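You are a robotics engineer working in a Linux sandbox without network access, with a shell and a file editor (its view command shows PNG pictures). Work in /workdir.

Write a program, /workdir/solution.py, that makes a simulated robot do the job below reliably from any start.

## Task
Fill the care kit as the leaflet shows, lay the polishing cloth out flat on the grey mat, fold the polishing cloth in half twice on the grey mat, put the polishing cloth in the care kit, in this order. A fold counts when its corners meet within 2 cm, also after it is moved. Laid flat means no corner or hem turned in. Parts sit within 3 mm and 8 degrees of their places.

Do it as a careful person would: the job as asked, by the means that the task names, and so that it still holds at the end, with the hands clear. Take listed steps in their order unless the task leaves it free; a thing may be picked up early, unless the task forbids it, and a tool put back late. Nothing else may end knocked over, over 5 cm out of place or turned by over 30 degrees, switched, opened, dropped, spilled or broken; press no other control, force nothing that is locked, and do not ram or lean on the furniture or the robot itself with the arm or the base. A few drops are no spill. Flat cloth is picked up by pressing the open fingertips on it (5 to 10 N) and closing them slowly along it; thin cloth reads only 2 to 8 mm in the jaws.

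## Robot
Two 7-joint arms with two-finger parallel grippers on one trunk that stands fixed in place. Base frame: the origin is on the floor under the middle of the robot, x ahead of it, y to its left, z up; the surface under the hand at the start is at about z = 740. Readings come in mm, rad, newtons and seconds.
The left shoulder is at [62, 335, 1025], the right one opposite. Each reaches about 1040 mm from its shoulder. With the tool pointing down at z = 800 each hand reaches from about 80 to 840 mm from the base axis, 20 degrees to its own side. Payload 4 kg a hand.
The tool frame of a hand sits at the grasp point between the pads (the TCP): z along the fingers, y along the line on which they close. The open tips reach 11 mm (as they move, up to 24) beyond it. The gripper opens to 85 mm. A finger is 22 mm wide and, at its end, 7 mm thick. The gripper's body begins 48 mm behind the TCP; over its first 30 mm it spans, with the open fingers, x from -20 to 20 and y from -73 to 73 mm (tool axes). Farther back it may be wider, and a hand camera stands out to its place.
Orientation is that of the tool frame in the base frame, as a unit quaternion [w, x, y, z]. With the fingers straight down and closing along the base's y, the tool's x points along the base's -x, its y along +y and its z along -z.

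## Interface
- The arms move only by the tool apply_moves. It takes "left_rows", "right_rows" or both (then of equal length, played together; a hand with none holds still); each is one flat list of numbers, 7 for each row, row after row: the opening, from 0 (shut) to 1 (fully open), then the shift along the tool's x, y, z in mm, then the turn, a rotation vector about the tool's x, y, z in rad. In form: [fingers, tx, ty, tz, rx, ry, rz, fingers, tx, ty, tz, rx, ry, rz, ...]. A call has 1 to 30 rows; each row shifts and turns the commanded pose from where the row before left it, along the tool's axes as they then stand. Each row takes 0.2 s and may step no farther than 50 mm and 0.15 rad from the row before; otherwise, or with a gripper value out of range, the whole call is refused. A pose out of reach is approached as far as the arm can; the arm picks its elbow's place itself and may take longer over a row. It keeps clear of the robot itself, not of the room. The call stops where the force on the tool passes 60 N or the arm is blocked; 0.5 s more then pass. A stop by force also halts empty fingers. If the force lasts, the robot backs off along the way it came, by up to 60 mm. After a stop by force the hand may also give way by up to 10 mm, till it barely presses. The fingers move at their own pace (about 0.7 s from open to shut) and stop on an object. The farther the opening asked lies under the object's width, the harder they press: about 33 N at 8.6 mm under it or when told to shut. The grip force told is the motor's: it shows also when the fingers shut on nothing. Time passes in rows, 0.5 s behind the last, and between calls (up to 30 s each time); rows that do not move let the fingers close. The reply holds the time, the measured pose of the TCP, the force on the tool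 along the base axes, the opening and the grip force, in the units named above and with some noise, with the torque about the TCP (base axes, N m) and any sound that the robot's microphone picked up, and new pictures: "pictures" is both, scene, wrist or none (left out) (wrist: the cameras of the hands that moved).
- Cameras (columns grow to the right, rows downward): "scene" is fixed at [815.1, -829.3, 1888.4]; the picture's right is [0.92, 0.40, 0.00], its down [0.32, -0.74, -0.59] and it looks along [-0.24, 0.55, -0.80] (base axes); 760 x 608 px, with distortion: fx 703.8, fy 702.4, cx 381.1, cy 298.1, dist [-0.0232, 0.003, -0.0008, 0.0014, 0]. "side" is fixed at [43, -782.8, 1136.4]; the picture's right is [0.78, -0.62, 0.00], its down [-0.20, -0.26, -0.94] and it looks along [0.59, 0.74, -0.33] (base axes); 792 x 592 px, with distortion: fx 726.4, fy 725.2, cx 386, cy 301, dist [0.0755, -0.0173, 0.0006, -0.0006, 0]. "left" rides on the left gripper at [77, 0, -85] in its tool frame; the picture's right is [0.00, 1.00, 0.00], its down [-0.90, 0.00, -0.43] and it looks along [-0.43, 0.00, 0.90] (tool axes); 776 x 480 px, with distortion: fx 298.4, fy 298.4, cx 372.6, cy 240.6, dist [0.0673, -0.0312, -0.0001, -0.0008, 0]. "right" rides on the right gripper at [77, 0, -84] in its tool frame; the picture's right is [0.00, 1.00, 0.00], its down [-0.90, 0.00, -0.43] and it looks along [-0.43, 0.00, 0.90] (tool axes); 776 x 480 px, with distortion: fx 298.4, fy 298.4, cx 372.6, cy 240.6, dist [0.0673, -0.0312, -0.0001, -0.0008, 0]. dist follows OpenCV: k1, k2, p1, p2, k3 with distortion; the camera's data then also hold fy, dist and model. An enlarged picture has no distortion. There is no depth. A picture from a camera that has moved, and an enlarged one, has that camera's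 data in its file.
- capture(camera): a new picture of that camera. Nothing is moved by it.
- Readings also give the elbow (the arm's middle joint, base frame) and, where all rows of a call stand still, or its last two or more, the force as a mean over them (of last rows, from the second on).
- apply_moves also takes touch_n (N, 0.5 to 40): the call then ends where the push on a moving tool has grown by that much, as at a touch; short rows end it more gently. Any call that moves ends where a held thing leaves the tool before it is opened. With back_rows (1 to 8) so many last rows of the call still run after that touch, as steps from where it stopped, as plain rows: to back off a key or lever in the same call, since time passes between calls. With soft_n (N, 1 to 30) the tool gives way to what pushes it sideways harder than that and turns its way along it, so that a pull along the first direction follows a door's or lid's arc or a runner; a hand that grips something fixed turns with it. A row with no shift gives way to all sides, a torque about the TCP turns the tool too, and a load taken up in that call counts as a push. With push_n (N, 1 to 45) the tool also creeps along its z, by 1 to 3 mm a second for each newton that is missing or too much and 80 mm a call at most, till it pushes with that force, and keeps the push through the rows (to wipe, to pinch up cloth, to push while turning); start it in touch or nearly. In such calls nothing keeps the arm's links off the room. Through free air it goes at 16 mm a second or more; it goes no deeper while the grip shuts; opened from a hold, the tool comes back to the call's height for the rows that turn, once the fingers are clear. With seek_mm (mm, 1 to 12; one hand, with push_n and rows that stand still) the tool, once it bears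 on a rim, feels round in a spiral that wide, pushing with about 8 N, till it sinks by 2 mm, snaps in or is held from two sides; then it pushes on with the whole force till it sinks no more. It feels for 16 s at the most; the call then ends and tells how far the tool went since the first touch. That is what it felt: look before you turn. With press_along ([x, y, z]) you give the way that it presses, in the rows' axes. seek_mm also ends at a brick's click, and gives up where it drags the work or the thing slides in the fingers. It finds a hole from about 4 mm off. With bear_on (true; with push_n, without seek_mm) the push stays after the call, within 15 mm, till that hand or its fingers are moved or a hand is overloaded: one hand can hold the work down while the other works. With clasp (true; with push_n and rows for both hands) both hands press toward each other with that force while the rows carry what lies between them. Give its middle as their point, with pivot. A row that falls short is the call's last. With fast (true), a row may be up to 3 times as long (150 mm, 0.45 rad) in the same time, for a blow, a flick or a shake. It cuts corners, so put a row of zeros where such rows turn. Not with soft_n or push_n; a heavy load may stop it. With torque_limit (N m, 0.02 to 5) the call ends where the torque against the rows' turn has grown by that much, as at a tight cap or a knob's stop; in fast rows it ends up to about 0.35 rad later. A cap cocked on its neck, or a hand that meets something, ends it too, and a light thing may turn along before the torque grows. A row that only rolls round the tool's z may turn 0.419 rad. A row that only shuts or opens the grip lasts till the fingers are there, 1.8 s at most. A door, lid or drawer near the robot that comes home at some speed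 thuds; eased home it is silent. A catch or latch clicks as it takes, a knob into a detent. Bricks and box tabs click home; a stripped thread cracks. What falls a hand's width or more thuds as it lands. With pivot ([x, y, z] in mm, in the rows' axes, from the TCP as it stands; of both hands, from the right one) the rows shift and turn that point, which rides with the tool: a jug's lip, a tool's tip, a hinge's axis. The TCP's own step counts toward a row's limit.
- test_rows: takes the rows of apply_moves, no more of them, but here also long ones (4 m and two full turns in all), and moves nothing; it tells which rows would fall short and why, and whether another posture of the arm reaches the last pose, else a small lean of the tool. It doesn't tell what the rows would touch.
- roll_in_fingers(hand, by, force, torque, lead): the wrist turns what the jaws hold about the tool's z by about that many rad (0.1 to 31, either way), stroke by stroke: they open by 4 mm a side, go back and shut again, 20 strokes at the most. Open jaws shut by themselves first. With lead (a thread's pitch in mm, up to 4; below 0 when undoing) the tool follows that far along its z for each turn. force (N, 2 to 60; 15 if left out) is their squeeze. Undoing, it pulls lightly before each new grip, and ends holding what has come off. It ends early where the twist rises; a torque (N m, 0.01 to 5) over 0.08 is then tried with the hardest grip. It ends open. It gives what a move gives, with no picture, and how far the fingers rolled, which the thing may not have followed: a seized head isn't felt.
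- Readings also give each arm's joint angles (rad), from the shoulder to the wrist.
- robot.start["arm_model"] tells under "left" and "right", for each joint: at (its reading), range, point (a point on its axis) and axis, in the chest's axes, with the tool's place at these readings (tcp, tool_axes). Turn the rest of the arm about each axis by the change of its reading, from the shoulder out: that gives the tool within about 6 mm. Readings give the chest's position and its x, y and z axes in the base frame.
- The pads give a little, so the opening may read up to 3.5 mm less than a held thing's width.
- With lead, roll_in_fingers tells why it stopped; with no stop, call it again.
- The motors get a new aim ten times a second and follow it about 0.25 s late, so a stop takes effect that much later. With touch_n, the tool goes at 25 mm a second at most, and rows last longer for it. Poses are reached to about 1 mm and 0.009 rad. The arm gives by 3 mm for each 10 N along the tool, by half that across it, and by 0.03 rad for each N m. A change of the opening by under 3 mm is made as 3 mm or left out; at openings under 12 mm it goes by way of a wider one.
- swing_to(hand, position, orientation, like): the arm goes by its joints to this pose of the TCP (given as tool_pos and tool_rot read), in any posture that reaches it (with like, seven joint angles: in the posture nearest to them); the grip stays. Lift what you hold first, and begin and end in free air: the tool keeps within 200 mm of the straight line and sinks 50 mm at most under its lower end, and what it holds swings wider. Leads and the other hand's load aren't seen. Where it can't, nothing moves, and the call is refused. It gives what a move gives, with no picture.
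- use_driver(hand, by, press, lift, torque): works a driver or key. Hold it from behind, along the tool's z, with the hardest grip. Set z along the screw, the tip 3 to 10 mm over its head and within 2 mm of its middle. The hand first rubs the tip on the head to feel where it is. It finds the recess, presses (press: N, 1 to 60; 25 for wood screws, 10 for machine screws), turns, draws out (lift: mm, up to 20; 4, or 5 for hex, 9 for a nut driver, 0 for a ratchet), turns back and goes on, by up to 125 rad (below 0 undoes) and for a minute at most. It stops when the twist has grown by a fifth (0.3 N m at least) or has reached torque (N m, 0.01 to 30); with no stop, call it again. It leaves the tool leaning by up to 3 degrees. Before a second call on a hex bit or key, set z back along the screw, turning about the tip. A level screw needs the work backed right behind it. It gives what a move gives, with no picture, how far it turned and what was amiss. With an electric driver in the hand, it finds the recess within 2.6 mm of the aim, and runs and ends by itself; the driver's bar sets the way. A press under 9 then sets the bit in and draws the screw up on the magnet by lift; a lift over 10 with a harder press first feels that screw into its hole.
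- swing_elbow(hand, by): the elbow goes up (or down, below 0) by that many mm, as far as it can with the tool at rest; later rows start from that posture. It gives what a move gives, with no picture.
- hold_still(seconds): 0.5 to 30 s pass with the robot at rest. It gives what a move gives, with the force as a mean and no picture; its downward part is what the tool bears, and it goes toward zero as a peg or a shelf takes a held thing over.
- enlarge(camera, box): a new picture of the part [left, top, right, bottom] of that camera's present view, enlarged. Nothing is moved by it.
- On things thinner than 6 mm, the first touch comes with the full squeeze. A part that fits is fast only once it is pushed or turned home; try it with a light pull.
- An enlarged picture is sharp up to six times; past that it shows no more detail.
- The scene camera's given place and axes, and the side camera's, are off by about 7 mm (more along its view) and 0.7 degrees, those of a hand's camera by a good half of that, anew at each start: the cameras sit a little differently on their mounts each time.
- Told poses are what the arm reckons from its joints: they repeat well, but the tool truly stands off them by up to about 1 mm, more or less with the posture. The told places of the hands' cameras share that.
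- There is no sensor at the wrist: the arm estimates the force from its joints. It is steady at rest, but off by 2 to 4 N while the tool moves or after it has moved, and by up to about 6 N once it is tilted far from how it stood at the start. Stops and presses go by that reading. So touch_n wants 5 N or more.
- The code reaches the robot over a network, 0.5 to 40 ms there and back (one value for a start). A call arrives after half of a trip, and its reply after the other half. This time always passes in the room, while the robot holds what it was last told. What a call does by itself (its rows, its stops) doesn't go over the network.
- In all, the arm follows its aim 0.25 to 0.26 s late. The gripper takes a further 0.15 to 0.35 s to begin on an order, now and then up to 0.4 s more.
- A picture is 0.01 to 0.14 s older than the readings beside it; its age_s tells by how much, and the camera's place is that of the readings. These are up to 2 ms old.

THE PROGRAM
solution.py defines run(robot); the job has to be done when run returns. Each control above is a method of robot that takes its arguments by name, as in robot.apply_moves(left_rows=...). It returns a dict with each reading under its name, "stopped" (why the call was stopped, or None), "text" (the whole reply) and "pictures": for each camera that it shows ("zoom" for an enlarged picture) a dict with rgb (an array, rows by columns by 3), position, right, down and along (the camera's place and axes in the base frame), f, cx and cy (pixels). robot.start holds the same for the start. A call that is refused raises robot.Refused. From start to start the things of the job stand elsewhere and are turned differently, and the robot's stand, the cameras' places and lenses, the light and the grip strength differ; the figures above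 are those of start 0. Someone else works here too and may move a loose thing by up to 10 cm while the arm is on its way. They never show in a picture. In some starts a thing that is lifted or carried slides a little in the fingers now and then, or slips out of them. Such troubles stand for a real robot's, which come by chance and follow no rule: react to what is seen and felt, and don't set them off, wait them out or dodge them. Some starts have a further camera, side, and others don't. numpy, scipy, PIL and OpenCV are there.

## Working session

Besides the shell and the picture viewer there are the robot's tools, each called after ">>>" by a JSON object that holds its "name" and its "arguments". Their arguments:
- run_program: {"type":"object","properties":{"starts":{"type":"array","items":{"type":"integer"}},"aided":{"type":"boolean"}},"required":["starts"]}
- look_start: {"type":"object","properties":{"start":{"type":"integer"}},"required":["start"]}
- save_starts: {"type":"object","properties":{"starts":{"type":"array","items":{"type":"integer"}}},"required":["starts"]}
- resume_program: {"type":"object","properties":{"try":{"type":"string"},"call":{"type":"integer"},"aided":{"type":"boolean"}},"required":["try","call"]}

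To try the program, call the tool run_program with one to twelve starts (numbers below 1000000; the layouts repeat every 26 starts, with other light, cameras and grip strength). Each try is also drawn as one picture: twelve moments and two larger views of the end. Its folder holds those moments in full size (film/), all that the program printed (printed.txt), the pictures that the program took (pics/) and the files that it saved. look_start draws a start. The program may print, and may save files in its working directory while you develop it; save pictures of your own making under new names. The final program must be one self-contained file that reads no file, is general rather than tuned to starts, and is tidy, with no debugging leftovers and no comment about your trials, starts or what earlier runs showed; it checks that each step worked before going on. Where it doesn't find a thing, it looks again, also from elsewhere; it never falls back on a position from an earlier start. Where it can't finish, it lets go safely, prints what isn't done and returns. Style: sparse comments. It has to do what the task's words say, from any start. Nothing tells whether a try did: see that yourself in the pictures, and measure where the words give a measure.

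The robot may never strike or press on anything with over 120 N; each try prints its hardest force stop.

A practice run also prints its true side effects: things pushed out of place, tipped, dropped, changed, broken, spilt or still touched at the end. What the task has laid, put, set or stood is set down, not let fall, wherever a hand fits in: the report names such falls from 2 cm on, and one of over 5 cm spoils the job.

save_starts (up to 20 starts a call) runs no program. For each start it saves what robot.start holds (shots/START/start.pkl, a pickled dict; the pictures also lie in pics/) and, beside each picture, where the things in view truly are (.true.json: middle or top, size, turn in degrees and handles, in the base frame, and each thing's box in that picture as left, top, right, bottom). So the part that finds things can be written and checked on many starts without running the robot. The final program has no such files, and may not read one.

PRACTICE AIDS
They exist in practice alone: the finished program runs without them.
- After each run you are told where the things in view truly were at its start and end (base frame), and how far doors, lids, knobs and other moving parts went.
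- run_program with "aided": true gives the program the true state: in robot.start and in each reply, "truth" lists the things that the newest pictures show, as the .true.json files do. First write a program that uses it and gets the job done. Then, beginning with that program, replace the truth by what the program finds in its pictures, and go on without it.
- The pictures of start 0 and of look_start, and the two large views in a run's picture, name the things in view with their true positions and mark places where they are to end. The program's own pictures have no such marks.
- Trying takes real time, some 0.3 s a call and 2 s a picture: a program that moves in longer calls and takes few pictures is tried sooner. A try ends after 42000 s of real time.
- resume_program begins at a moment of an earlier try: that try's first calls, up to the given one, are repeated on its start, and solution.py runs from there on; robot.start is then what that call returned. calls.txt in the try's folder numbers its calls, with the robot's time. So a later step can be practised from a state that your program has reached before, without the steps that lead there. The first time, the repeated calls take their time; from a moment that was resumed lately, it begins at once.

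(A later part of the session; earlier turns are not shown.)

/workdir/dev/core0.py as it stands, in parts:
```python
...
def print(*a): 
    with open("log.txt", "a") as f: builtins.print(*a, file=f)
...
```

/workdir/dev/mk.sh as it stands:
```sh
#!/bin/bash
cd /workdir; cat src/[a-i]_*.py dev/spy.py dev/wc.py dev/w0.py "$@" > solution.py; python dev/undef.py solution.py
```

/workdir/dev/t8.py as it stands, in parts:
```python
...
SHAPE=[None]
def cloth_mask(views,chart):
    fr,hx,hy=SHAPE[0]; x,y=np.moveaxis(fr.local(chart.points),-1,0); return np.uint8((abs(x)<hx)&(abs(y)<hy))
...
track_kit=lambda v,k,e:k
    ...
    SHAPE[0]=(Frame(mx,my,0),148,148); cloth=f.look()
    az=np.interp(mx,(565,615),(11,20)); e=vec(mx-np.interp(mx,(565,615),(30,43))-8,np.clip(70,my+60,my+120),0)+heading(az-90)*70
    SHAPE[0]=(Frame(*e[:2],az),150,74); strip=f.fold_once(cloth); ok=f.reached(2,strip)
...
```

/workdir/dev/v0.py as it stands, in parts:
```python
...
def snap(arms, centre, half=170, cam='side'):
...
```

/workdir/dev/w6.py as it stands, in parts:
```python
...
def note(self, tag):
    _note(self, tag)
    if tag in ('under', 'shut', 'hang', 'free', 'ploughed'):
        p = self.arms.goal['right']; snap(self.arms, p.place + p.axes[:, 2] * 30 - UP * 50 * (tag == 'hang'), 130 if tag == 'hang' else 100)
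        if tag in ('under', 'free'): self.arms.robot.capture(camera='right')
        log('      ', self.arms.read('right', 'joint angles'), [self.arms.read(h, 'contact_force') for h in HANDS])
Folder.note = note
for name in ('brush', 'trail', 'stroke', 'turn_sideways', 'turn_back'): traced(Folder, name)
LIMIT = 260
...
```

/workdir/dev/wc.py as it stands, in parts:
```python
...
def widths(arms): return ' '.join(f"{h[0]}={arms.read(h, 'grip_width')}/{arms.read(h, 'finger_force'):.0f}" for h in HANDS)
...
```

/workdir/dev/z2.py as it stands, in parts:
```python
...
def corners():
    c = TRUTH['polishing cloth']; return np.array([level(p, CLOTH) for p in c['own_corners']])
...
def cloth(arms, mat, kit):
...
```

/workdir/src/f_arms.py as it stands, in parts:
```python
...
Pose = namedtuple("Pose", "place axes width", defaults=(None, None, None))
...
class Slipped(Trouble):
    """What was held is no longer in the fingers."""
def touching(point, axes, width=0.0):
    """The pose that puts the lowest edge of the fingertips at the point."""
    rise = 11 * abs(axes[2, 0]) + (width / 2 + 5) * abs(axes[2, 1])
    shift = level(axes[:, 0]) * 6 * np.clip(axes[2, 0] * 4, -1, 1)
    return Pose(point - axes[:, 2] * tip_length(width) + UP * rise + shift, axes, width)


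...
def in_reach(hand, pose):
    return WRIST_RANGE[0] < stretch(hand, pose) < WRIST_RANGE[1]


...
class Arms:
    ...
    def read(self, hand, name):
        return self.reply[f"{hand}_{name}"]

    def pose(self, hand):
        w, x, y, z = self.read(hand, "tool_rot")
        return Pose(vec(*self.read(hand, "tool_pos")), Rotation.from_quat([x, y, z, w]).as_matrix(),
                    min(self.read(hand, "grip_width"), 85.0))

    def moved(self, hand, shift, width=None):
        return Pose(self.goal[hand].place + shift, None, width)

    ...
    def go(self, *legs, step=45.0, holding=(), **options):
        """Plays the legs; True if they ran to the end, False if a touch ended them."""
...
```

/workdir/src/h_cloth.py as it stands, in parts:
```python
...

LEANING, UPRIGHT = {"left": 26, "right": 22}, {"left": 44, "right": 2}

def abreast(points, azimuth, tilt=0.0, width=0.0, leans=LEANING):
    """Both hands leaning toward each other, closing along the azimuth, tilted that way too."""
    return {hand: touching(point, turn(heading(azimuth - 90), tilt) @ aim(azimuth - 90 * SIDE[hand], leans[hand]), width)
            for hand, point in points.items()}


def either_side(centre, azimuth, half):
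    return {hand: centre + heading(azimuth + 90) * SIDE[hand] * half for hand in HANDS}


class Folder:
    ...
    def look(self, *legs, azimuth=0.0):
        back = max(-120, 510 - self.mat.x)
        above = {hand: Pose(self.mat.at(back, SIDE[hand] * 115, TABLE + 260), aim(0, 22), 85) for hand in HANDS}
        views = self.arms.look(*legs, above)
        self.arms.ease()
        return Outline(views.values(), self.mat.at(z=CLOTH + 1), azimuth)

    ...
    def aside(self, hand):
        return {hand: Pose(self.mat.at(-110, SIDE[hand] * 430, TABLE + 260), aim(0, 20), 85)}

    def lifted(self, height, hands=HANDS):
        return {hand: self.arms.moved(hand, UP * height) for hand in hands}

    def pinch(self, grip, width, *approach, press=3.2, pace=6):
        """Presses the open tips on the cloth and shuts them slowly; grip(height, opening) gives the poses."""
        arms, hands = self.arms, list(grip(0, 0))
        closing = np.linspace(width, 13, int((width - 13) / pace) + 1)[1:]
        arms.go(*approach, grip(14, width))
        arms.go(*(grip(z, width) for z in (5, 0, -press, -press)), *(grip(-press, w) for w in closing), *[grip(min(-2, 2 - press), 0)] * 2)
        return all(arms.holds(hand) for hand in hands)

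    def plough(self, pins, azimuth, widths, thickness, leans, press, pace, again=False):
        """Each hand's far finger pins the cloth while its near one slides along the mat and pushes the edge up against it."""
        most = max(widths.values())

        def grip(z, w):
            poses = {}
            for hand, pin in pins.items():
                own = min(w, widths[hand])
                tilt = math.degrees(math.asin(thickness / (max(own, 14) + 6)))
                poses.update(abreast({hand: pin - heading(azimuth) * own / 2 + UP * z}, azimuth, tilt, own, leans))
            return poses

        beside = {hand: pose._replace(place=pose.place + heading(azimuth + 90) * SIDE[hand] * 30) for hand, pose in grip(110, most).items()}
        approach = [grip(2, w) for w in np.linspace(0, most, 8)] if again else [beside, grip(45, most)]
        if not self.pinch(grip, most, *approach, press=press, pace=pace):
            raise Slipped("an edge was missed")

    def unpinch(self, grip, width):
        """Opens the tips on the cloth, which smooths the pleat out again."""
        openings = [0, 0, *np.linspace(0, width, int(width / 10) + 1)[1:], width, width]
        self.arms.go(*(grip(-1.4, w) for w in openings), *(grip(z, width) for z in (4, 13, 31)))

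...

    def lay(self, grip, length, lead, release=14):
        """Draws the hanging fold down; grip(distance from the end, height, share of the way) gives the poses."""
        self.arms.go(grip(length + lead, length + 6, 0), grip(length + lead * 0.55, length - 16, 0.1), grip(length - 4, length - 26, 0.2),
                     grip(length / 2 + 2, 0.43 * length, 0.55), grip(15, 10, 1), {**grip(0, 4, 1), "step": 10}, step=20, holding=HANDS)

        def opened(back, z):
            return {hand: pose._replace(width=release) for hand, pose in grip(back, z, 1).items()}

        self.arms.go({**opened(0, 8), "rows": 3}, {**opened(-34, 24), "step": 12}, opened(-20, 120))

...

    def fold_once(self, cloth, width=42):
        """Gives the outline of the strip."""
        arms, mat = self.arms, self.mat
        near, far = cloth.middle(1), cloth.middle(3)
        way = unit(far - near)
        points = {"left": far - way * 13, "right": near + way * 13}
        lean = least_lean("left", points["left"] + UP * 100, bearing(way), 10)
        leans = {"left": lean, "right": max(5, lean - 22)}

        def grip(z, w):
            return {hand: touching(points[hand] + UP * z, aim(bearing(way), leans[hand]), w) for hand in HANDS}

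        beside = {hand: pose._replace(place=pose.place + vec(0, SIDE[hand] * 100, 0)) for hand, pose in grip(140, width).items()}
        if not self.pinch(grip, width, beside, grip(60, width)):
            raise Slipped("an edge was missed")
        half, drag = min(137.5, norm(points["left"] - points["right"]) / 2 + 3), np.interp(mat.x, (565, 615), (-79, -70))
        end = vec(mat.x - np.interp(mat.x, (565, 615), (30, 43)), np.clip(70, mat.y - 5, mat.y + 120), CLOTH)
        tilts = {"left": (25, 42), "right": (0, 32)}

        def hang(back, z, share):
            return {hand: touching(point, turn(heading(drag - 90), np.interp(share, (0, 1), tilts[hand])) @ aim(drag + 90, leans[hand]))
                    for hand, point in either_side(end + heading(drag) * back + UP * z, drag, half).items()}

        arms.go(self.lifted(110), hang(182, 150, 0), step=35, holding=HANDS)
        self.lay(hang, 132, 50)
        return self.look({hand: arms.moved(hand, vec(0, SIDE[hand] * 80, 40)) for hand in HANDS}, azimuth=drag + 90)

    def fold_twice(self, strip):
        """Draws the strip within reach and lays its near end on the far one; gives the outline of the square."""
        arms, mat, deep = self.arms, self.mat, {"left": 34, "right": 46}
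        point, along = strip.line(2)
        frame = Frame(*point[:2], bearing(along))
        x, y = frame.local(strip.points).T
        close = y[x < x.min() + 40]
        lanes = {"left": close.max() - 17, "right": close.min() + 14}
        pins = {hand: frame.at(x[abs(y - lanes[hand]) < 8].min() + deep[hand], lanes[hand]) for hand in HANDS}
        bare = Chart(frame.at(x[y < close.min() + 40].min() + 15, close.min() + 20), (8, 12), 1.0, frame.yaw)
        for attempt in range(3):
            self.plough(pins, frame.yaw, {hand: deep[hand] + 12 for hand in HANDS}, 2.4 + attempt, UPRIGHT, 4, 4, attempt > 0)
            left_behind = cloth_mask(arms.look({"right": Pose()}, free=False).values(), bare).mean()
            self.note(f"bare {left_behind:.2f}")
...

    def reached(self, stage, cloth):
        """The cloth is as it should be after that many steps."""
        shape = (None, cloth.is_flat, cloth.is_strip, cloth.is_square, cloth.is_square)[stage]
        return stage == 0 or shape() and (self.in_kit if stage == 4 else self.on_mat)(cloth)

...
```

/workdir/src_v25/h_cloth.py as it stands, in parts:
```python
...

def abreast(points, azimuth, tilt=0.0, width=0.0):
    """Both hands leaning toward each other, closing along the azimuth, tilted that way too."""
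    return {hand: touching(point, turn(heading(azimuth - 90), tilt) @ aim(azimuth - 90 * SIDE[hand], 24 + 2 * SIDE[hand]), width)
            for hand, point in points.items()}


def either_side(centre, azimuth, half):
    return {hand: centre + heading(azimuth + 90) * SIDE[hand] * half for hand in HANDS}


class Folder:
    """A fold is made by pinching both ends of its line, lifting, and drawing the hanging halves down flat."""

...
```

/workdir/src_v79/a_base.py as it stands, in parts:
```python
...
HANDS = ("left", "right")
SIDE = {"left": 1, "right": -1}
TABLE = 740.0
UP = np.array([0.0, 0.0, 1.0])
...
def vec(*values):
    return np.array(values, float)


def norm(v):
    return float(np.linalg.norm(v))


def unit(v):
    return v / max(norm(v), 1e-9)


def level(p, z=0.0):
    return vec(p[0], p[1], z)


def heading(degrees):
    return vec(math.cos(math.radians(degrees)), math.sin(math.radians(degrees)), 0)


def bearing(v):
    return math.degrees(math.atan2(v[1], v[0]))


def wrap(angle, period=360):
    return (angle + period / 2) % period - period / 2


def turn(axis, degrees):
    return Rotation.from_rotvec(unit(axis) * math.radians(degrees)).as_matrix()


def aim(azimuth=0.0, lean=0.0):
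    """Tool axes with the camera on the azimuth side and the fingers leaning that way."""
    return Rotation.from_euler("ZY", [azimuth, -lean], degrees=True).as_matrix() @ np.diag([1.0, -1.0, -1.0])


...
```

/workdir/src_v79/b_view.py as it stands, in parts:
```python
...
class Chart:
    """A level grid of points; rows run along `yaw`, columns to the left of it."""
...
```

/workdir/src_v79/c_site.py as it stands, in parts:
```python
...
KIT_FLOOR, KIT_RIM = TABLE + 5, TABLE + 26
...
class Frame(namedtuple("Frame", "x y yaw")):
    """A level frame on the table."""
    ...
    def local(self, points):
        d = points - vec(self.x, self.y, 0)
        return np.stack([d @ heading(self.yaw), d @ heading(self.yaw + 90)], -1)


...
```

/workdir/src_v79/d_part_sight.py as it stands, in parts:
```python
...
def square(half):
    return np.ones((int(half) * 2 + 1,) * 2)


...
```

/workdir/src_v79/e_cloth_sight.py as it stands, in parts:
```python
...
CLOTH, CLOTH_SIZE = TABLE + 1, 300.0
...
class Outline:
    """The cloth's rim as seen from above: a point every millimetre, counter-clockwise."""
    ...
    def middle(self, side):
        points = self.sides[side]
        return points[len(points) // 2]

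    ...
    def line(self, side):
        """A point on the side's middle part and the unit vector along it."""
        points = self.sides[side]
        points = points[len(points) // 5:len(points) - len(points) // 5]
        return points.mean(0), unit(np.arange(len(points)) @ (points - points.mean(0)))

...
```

View /workdir/view/a.png

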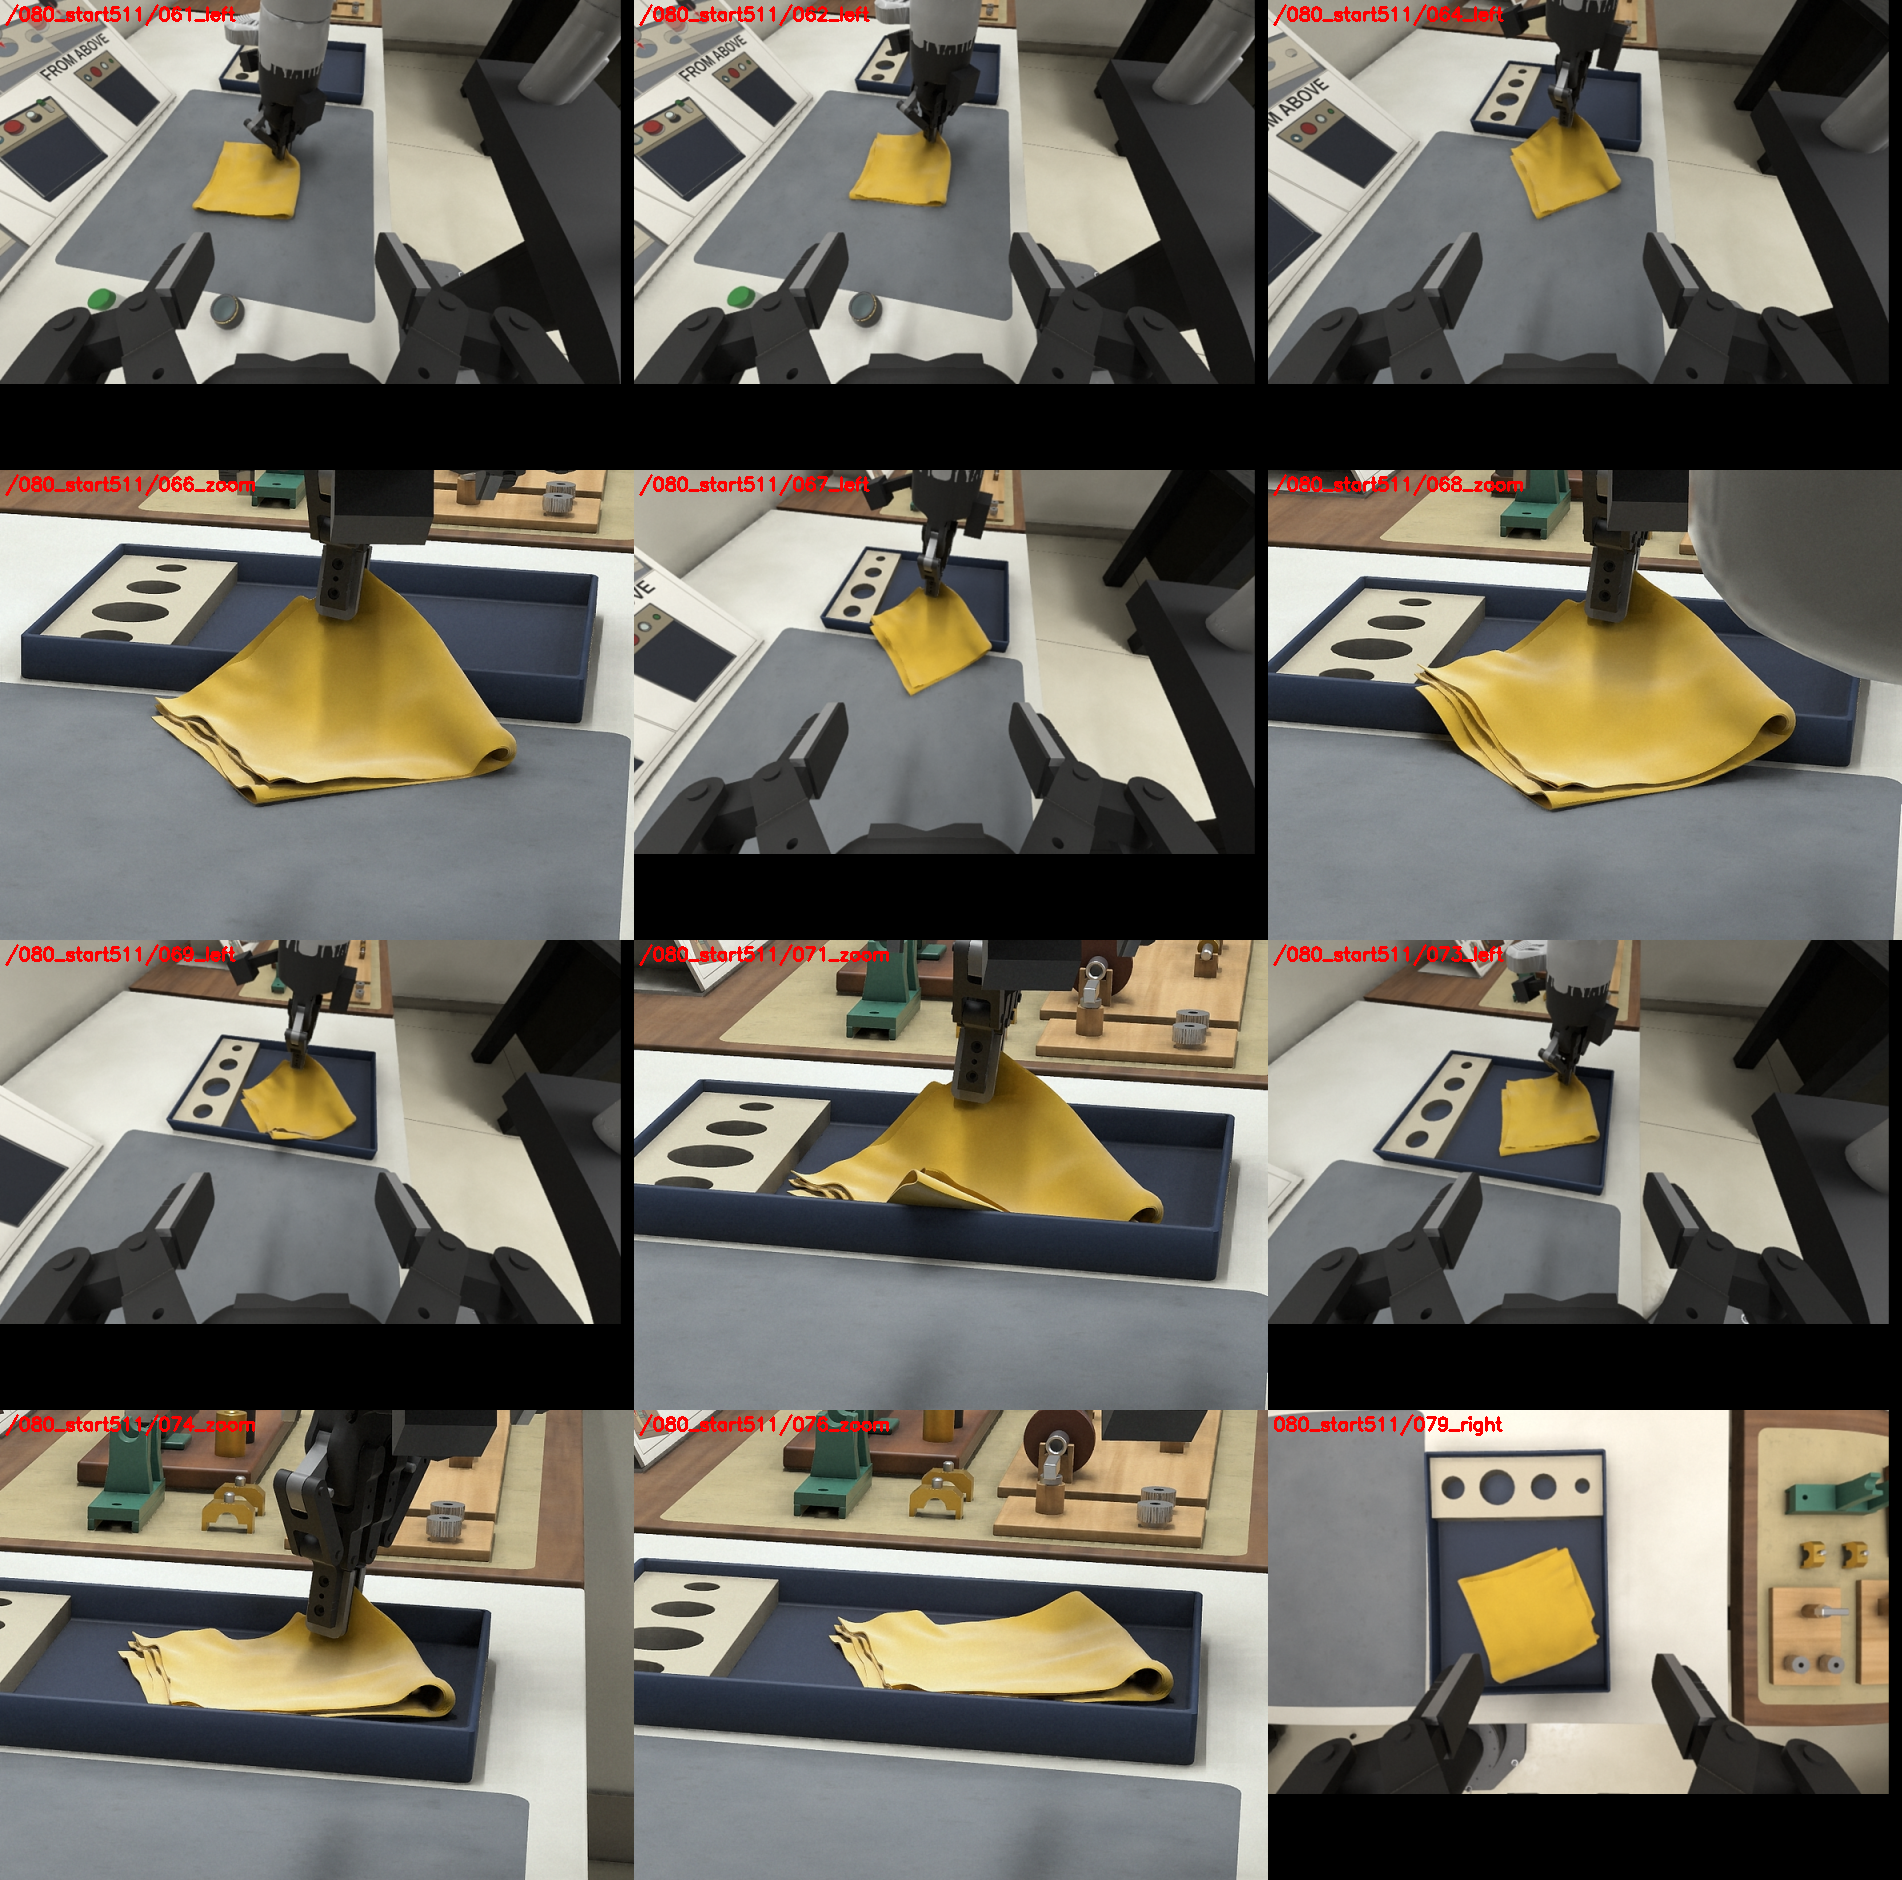

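```bash
cd /workdir; cat > /tmp/edit.py <<'E'
import re
s = open('src/h_cloth.py').read()
a, b = s.index('LEANING, UPRIGHT'), s.index('def either_side')
s = s[:a] + '''def abreast(points, azimuth, tilt=0.0, width=0.0):
    """The left hand upright and the right one leaning toward it, closing along the azimuth and tilted that way too."""
    return {hand: touching(point, turn(heading(azimuth - 90), tilt) @ aim(azimuth - 90 * SIDE[hand], {"left": 2, "right": 44}[hand]), width)
            for hand, point in points.items()}


def askew(thickness, width):
    """The tilt at which one fingertip stands higher than the other by the thickness."""
    return math.degrees(math.asin(thickness / (max(width, 14) + 6)))


''' + s[b:]
a, b = s.index('    def plough('), s.index('    def unpinch(')
s = s[:a] + '''    def plough(self, pins, azimuth, widths, thickness, again):
        """Each hand's far finger pins the cloth while its near one slides along the mat and pushes the edge up against it."""
        most = max(widths.values())

        def grip(z, w):
            poses = {}
            for hand, pin in pins.items():
                own = min(w, widths[hand])
                poses.update(abreast({hand: pin - heading(azimuth) * own / 2 + UP * z}, azimuth, askew(thickness, own), own))
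            return poses

        beside = {hand: pose._replace(place=pose.place + heading(azimuth + 90) * SIDE[hand] * 30) for hand, pose in grip(110, most).items()}
        approach = [grip(2, w) for w in np.linspace(0, most, 8)] if again else [beside, grip(45, most)]
        if not self.pinch(grip, most, *approach, press=4, pace=4):
            raise Slipped("an edge was missed")

''' + s[b:]
a, b = s.index('    def lay(self'), s.index('    def reached(')
s = s[:a] + '''    def fold_once(self, cloth, width=42):
        """Hangs the cloth from its middle line and draws it down toward the kit; gives the outline of the strip."""
        arms, mat = self.arms, self.mat
        near, far = cloth.middle(1), cloth.middle(3)
        way = unit(far - near)
        points = {"left": near + way * 13, "right": far - way * 13}
        half, drag = min(137.5, norm(points["left"] - points["right"]) / 2 + 3), np.interp(mat.x, (565, 615), (79, 70))
        end = mat.at(np.interp(mat.x, (565, 615), (-30, -43)), -10, CLOTH)
        tilts = {"left": (0, 32), "right": (np.interp(mat.y, (-60, 90), (25, 40)), 42)}

        def axes(hand, azimuth):
            return aim(azimuth, lean if hand == "right" else max(5, lean - 22))

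        def grip(z, w):
            return {hand: touching(points[hand] + UP * z, axes(hand, bearing(way)), w) for hand in HANDS}

        def hang(back, z, share=1.0, opening=0):
            return {hand: touching(point, turn(heading(drag - 90), np.interp(share, (0, 1), tilts[hand])) @ axes(hand, drag - 90))._replace(width=opening)
                    for hand, point in either_side(end + heading(drag) * back + UP * z, drag, half).items()}

        for lean in range(10, 46, 2):
            if all(in_reach("right", leg["right"]) for leg in (grip(100, width), hang(182, 150, 0))):
                break
        beside = {hand: pose._replace(place=pose.place + vec(0, SIDE[hand] * 100, 0)) for hand, pose in grip(140, width).items()}
        if not self.pinch(grip, width, beside, grip(60, width)):
            raise Slipped("an edge was missed")
        self.note(f"lean {lean}")
        arms.go(self.lifted(110), hang(182, 150, 0), step=35, holding=HANDS)
        arms.go(hang(182, 138, 0), hang(160, 116, 0.1), hang(128, 106, 0.2), hang(68, 57, 0.55), hang(15, 10), {**hang(0, 4), "step": 10},
                step=20, holding=HANDS)
        arms.go({**hang(0, 8, 1, 14), "rows": 3}, {**hang(-34, 24, 1, 14), "step": 12}, hang(-20, 120, 1, 14))
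        return self.look({hand: arms.moved(hand, vec(0, SIDE[hand] * 80, 40)) for hand in HANDS}, azimuth=drag - 90)

    def fold_twice(self, strip):
        """Draws the strip straight and lays its near end on the far one; gives the outline of the square."""
        arms, mat, deep = self.arms, self.mat, {"left": 46, "right": 34}
        point, back = strip.line(0)
        frame = Frame(*point[:2], bearing(-back))
        x, y = frame.local(strip.points).T
        close = y[x < x.min() + 40]
        hem = close.max()
        lanes = {"left": hem - 14, "right": close.min() + 17}
        pins = {hand: frame.at(x[abs(y - lanes[hand]) < 8].min() + deep[hand], lanes[hand]) for hand in HANDS}
        bare = Chart(frame.at(x[y > hem - 40].min() + 15, hem - 20), (8, 12), 1.0, frame.yaw)
        for attempt in range(3):
            self.plough(pins, frame.yaw, {hand: deep[hand] + 12 for hand in HANDS}, 2.4 + attempt, attempt > 0)
            left_behind = cloth_mask(arms.look({"left": Pose()}, free=False).values(), bare).mean()
            self.note(f"bare {left_behind:.2f}")
            if left_behind < 0.4 and arms.read("left", "grip_width") < 6.5:
                break
        arms.go({hand: arms.moved(hand, UP * 50 - back * 15) for hand in HANDS}, step=15, holding=HANDS)

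        end = Frame(min(710, mat.x + 60), mat.y + 135, 0)

        def at(x, z, share, width=0, ahead=0):
            """Both hands; with the whole share of the way gone, the held end is due at x."""
            points = {hand: end.at(x + ahead - (deep[hand] - 3 * (hand == "right")) * share, lanes[hand] - hem, CLOTH + z) for hand in HANDS}
            return abreast(points, end.yaw, 0, width)

        views = arms.look(at(-255, 75, -0.4), at(-205, 100, -0.2), at(-150, 112, 0), step=20, holding=HANDS, free=False)
        chart = Chart(end.at(0, -75, CLOTH + 1), (110, 150), 1.0)
        points = chart.points[cloth_mask(views.values(), chart) > 0]
        if not len(points):
            raise Slipped("the strip's far end is not to be seen")
        tips = [points[np.argmax(points @ heading(SIDE[hand] * 45))] for hand in HANDS]
        end = Frame(*tips[0][:2], bearing(tips[0] - tips[1]) - 90)
        x, y = end.local(points).T
        end = Frame(*end.at(x[y > -30].max() - 23, y[x > -30].max() - 4.5)[:2], end.yaw)
        self.note(f"tail {np.round(end)}")
        arms.go(at(-68, 60, 0.6), at(-15, 20, 1), {**at(0, 7, 1), "step": 8}, step=20, holding=HANDS)

        # The near fingers then pin the fold while the far ones slide on, which irons out the end that was pushed up.
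        def opened(x, z, width):
            return at(x, z, 1, width, width / 2)

        arms.go(*(opened(-w / 8, 7, w) for w in (0, 14, 28, 42, 56, 56, 56, 56)), {**opened(-7, 62, 56), "step": 20}, opened(-7, 62, 56))
        arms.go({**opened(-22, 62, 0), "rows": 3}, {**opened(-22, 62, 0), "rows": 3}, opened(-22, 20, 0), {**opened(-22, -0.5, 0), "step": 8})
        arms.go(*(opened(-22, -0.5, w) for w in (*range(0, 86, 5), 85, 85)))
        self.note("ironed")
        return self.look({**opened(-22, 25, 85), "step": 10}, opened(-22, 90, 85), azimuth=end.yaw)

    def note(self, tag):
        pass

    def look_in_kit(self):
        arms = self.arms
        views = [arms.look({**self.aside("left"), "right": Pose(self.kit.at(-190, y, TABLE + 220), aim(self.kit.yaw, 25), 85)})["right"] for y in (70, -70)]
        self.kit = track_kit(views, self.kit, []) or self.kit
        return views

    def tow_path(self, point, trail):
        """Points that lead over the kit's rim, each with the azimuth at which the square then trails."""
        path = []
        for x, y in ((-140, 110), (-136, -12), (-183, -70)):
            while self.kit.local(point)[1] > y + 4 and len(path) < 80:
                slant = np.clip(wrap(bearing(point - self.kit.at(x, y - 10)) - trail), -55, 55)
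                point, trail = point - heading(trail + slant) * 12, trail + 6 * math.sin(math.radians(slant))
                path.append((point, trail))
        return path

    def stow(self, square, pin=40, thickness=1.5, press=5, high=52):
        """Tows the square by its closed corner, low over the rim, so that no layer hangs or slides."""
        arms = self.arms
        self.look_in_kit()
        tip, trail = square.corners[2], bearing(square.corners[0] - square.corners[2])

        def at(point, trail, z, width=0, tilt=0.0):
            return {"right": touching(level(point, CLOTH + z), turn(heading(trail - 90), tilt) @ aim(trail - 90, 8), width)}

        def grip(z, w):
            return at(tip + heading(trail) * (pin - w / 2), trail, z, w, askew(thickness, w))

        if not self.pinch(grip, pin + 14, grip(110, pin + 14), grip(45, pin + 14), press=press, pace=3):
            raise Slipped("the square was missed")
        self.note("shut")
        path = self.tow_path(tip + heading(trail) * pin, trail)
        heights = [min(high, 6 + 6 * k, 6 + 6 * (len(path) - k)) for k in range(1, len(path) + 1)]
        legs = [at(*step, z) for step, z in zip(path, heights)]
        for k in range(0, len(legs), 8):
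            arms.go(*legs[k:k + 8], holding=["right"])
            self.note("tow")
        arms.go(*(at(*path[-1], 7, w) for w in (0, 8, 16, 24, 24, 24)), {**at(*path[-1], 45, 24), "step": 10}, at(*path[-1], 130, 24))
        self.note("free")
        return Outline(self.look_in_kit(), self.kit.at(-150, 0, KIT_FLOOR + 2), self.kit.yaw + 20)

''' + s[b:]
open('src/h_cloth.py', 'w').write(s)
t = open('dev/t8.py').read()
a = t.index("    az=np.interp(mx")
t = t[:a] + '''    az=-np.interp(mx,(565,615),(11,20)); e=vec(mx-np.interp(mx,(565,615),(30,43))-8,my-10,0)+heading(az+90)*70
    SHAPE[0]=(Frame(*e[:2],az),150,74); f.note=lambda t: print('   ',t) if t[:4] in ('lean',) else 0; strip=f.fold_once(cloth); ok=f.reached(2,strip)
    SHAPE[0]=(Frame(min(710,mx+60)-55,my+60,0),74,74); sq=f.fold_twice(strip); ok2=f.reached(3,sq)
    p=f.tow_path(sq.corners[2]+heading(45)*40,45); print('   tow',len(p),[(*np.round(kit.local(q)).astype(int).tolist(),int(a)) for q,a in p[3::4]+p[-1:]])
    SHAPE[0]=(Frame(*kit.at(-160)[:2],20),74,74); r=f.stow(sq); print('  t',rb.r['t'],ok,ok2,f.reached(4,r))
'''
open('dev/t8.py', 'w').write(t)
E
python /tmp/edit.py; OMP_NUM_THREADS=1 python dev/t8.py 2>&1 | grep -v "next\|rec " | cut -c1-220
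```

```text
565 -60
    lean 10
   tow 35 [(-133, 290, 59), (-135, 242, 69), (-136, 194, 75), (-138, 146, 80), (-139, 98, 83), (-138, 50, 86), (-137, 2, 88), (-156, -40, 79), (-176, -70, 73)]
  t 354.0 True True True
565 -10
    lean 10
   tow 35 [(-133, 290, 59), (-135, 242, 69), (-136, 194, 75), (-138, 146, 80), (-139, 98, 83), (-138, 50, 86), (-137, 2, 88), (-156, -40, 79), (-176, -70, 73)]
  t 354.0 True True True
565 40
   reach right 517 712 ['pinch', 'spread', 'flatten']
    lean 12
   tow 35 [(-133, 290, 59), (-135, 242, 69), (-136, 194, 75), (-138, 146, 80), (-139, 98, 83), (-138, 50, 86), (-137, 2, 88), (-156, -40, 79), (-176, -70, 73)]
  t 354.4 True True True
565 90
    lean 18
   tow 35 [(-133, 290, 59), (-135, 242, 69), (-136, 194, 75), (-138, 146, 80), (-139, 98, 83), (-138, 50, 86), (-137, 2, 88), (-156, -40, 79), (-176, -70, 73)]
  t 354.6 True True True
615 -60
    lean 10
   tow 35 [(-133, 290, 59), (-135, 242, 69), (-136, 194, 75), (-138, 146, 80), (-139, 98, 83), (-138, 50, 86), (-137, 2, 88), (-156, -40, 79), (-176, -70, 73)]
  t 356.4 True True True
615 -10
    lean 16
   tow 35 [(-133, 290, 59), (-135, 242, 69), (-136, 194, 75), (-138, 146, 80), (-139, 98, 83), (-138, 50, 86), (-137, 2, 88), (-156, -40, 79), (-176, -70, 73)]
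  t 356.4 True True True
615 40
    lean 20
   tow 35 [(-133, 290, 59), (-135, 242, 69), (-136, 194, 75), (-138, 146, 80), (-139, 98, 83), (-138, 50, 86), (-137, 2, 88), (-156, -40, 79), (-176, -70, 73)]
  t 356.8 True True True
615 90
    lean 26
   tow 35 [(-133, 290, 59), (-135, 242, 69), (-136, 194, 75), (-138, 146, 80), (-139, 98, 83), (-138, 50, 86), (-137, 2, 88), (-156, -40, 79), (-176, -70, 73)]
  t 356.6 True True True
665 -60
    lean 20
   tow 35 [(-145, 290, 60), (-144, 242, 71), (-142, 194, 78), (-141, 146, 83), (-140, 98, 86), (-138, 50, 88), (-137, 2, 89), (-156, -40, 80), (-176, -70, 73)]
  t 357.6 True True True
665 -10
    lean 24
   tow 35 [(-145, 290, 60), (-144, 242, 71), (-142, 194, 78), (-141, 146, 83), (-140, 98, 86), (-138, 50, 88), (-137, 2, 89), (-156, -40, 80), (-176, -70, 73)]
  t 357.6 True True True
665 40
   reach left 508 712 ['pinch', 'spread', 'flatten']
    lean 28
   tow 35 [(-145, 290, 60), (-144, 242, 71), (-142, 194, 78), (-141, 146, 83), (-140, 98, 86), (-138, 50, 88), (-137, 2, 89), (-156, -40, 80), (-176, -70, 73)]
  t 357.8 True True True
665 90
    lean 36
   tow 35 [(-145, 290, 60), (-144, 242, 71), (-142, 194, 78), (-141, 146, 83), (-140, 98, 86), (-138, 50, 88), (-137, 2, 89), (-156, -40, 80), (-176, -70, 73)]
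  t 358.2 True True True
715 -60
    lean 30
   tow 36 [(-186, 291, 63), (-174, 244, 77), (-163, 197, 86), (-152, 151, 92), (-141, 104, 96), (-139, 56, 94), (-137, 8, 93), (-150, -35, 86), (-179, -74, 75), (-179, -74, 75)]
  t 358.2 True True True
715 -10
    lean 32
   tow 36 [(-186, 291, 63), (-174, 244, 77), (-163, 197, 86), (-152, 151, 92), (-141, 104, 96), (-139, 56, 94), (-137, 8, 93), (-150, -35, 86), (-179, -74, 75), (-179, -74, 75)]
  t 358.0 True True True
715 40
    lean 38
   tow 36 [(-186, 291, 63), (-174, 244, 77), (-163, 197, 86), (-152, 151, 92), (-141, 104, 96), (-139, 56, 94), (-137, 8, 93), (-150, -35, 86), (-179, -74, 75), (-179, -74, 75)]
  t 358.2 True True True
715 90
    lean 44
   reach right 702 713 ['fold_once', '<module>']
   reach right 560 712 ['fold_once', '<module>']
   tow 36 [(-186, 291, 63), (-174, 244, 77), (-163, 197, 86), (-152, 151, 92), (-141, 104, 96), (-139, 56, 94), (-137, 8, 93), (-150, -35, 86), (-179, -74, 75), (-179, -74, 75)]
  t 356.6 True True True
```

```bash
cd /workdir; python - <<'E'
s=open('dev/w6.py').read()
a,b=s.index("    if tag in ('under'"), s.index("Folder.note = note")
s=s[:a]+'''    if tag in ('shut', 'free'):
        p = self.arms.goal['right']; snap(self.arms, level(p.place, TABLE + 15) + vec(0, 50, 0) * (tag == 'free'), 60 if tag == 'shut' else 140)
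'''+s[b:]
s=s.replace(", 'turn_sideways', 'turn_back'","")
open('dev/w6.py','w').write(s)
E
dev/mk.sh dev/w6.py | grep -v "CELL\|HALF\|CORNER_"; tail -n +2 runs/079_start539/log.txt | cut -c1-220
```

```text
{}
  [6] see A=0.418 L=[342, 55, 301, 141] tips=[76, 116, 84, 88, 98] T [[565, 168], [521, 91], [788, 74], [782, 315]] open=0.44 top=770 max=344
[6] t=29.6 flatten
[6] t=29.6 stroke
  [8] see A=0.484 L=[343, 55, 292, 162] tips=[78, 116, 91, 125, 122, 89, 99] T [[565, 166], [527, 98], [797, 54], [779, 335]] open=0.52 top=767 max=346
    slant 0 {'left': 64.71827520761306, 'right': 86.11863292286239} l=85.1/0 r=85.1/0 [[565, 166, 741], [527, 98, 744], [797, 54, 741], [779, 335, 742]]
[8] t=37.2 spread
   pinch 38 l=2.3/6 r=2.0/9
    hung l=2.3/7 r=2.0/8 [[343, 215, 825], [369, -40, 816], [394, -3, 1034], [394, 191, 1037]]
    half 4.0 5.0 l=2.9/7 r=2.3/9 [[340, 216, 825], [360, -48, 817], [394, -11, 1035], [394, 198, 1037]]
  [18] see A=0.886 L=[274, 294, 291, 249] tips=[87, 78, 91, 95] T [[529, 250], [509, -47], [791, -8], [804, 240]] open=0.92 top=768 max=412
[18] t=61.6 tug
[18] t=61.6 stroke
  [20] see A=0.898 L=[293, 291, 294, 251] tips=[88, 64, 94, 99] T [[533, 247], [509, -47], [795, -31], [826, 213]] open=0.93 top=764 max=410
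[20] t=69.6 tug
[20] t=69.6 stroke
  [22] see A=0.893 L=[285, 290, 293, 254] tips=[88, 61, 105, 96] T [[551, 243], [509, -47], [795, -54], [840, 186]] open=0.93 top=765 max=405
[22] t=77.2 tug
[22] t=77.2 stroke
  [24] see A=0.886 L=[272, 291, 288, 256] tips=[85, 89, 103, 98] T [[566, 240], [509, -48], [795, -61], [852, 170]] open=0.93 top=763 max=406
[24] t=85.2 brush
[24] t=85.2 stroke
  [26] see A=0.891 L=[273, 291, 289, 256] tips=[84, 89, 105, 99] T [[566, 240], [509, -49], [795, -61], [854, 170]] open=0.93 top=763 max=409
[26] t=93.9 brush
[26] t=93.9 stroke
  [28] see A=0.892 L=[274, 292, 289, 256] tips=[86, 87, 102, 96] T [[565, 241], [509, -49], [795, -61], [854, 170]] open=0.93 top=763 max=409
[28] t=102.5 brush
[28] t=102.5 stroke
  [30] see A=0.810 L=[283, 294, 279, 209] tips=[87, 127, 87, 109, 96] T [[565, 240], [534, -56], [795, -26], [846, 148]] open=0.84 top=767 max=373
   reached 1 False
[30] t=111.6 flatten
    slant 0 {'left': 80.41118875464434, 'right': 96.45785336722844} l=85.1/0 r=85.1/0 [[565, 240, 741], [534, -56, 741], [795, -26, 741], [846, 148, 743]]
[30] t=111.6 spread
   pinch 38 l=2.0/8 r=6.8/10
    hung l=2.0/8 r=6.8/10 [[415, 173, 1037], [381, 220, 801], [423, -64, 819], [392, 16, 1029]]
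    <36> stopped in row 3 (right hand): the held thing left the tool; the commanded pose is now the measured one
   MISHAP Slipped('the right hand lost its hold')
   MISHAP
TROUBLE Enough()
[36] t=125.9 trouble | l p=[392.9, 185.2, 1085.9] F=[1.0, 1.0, 0.1] w=2.0 gf=7.8 | r p=[394.3, -6.1, 1084.7] F=[-1.6, 0.3, -0.7] w=0.0 gf=26.0
```

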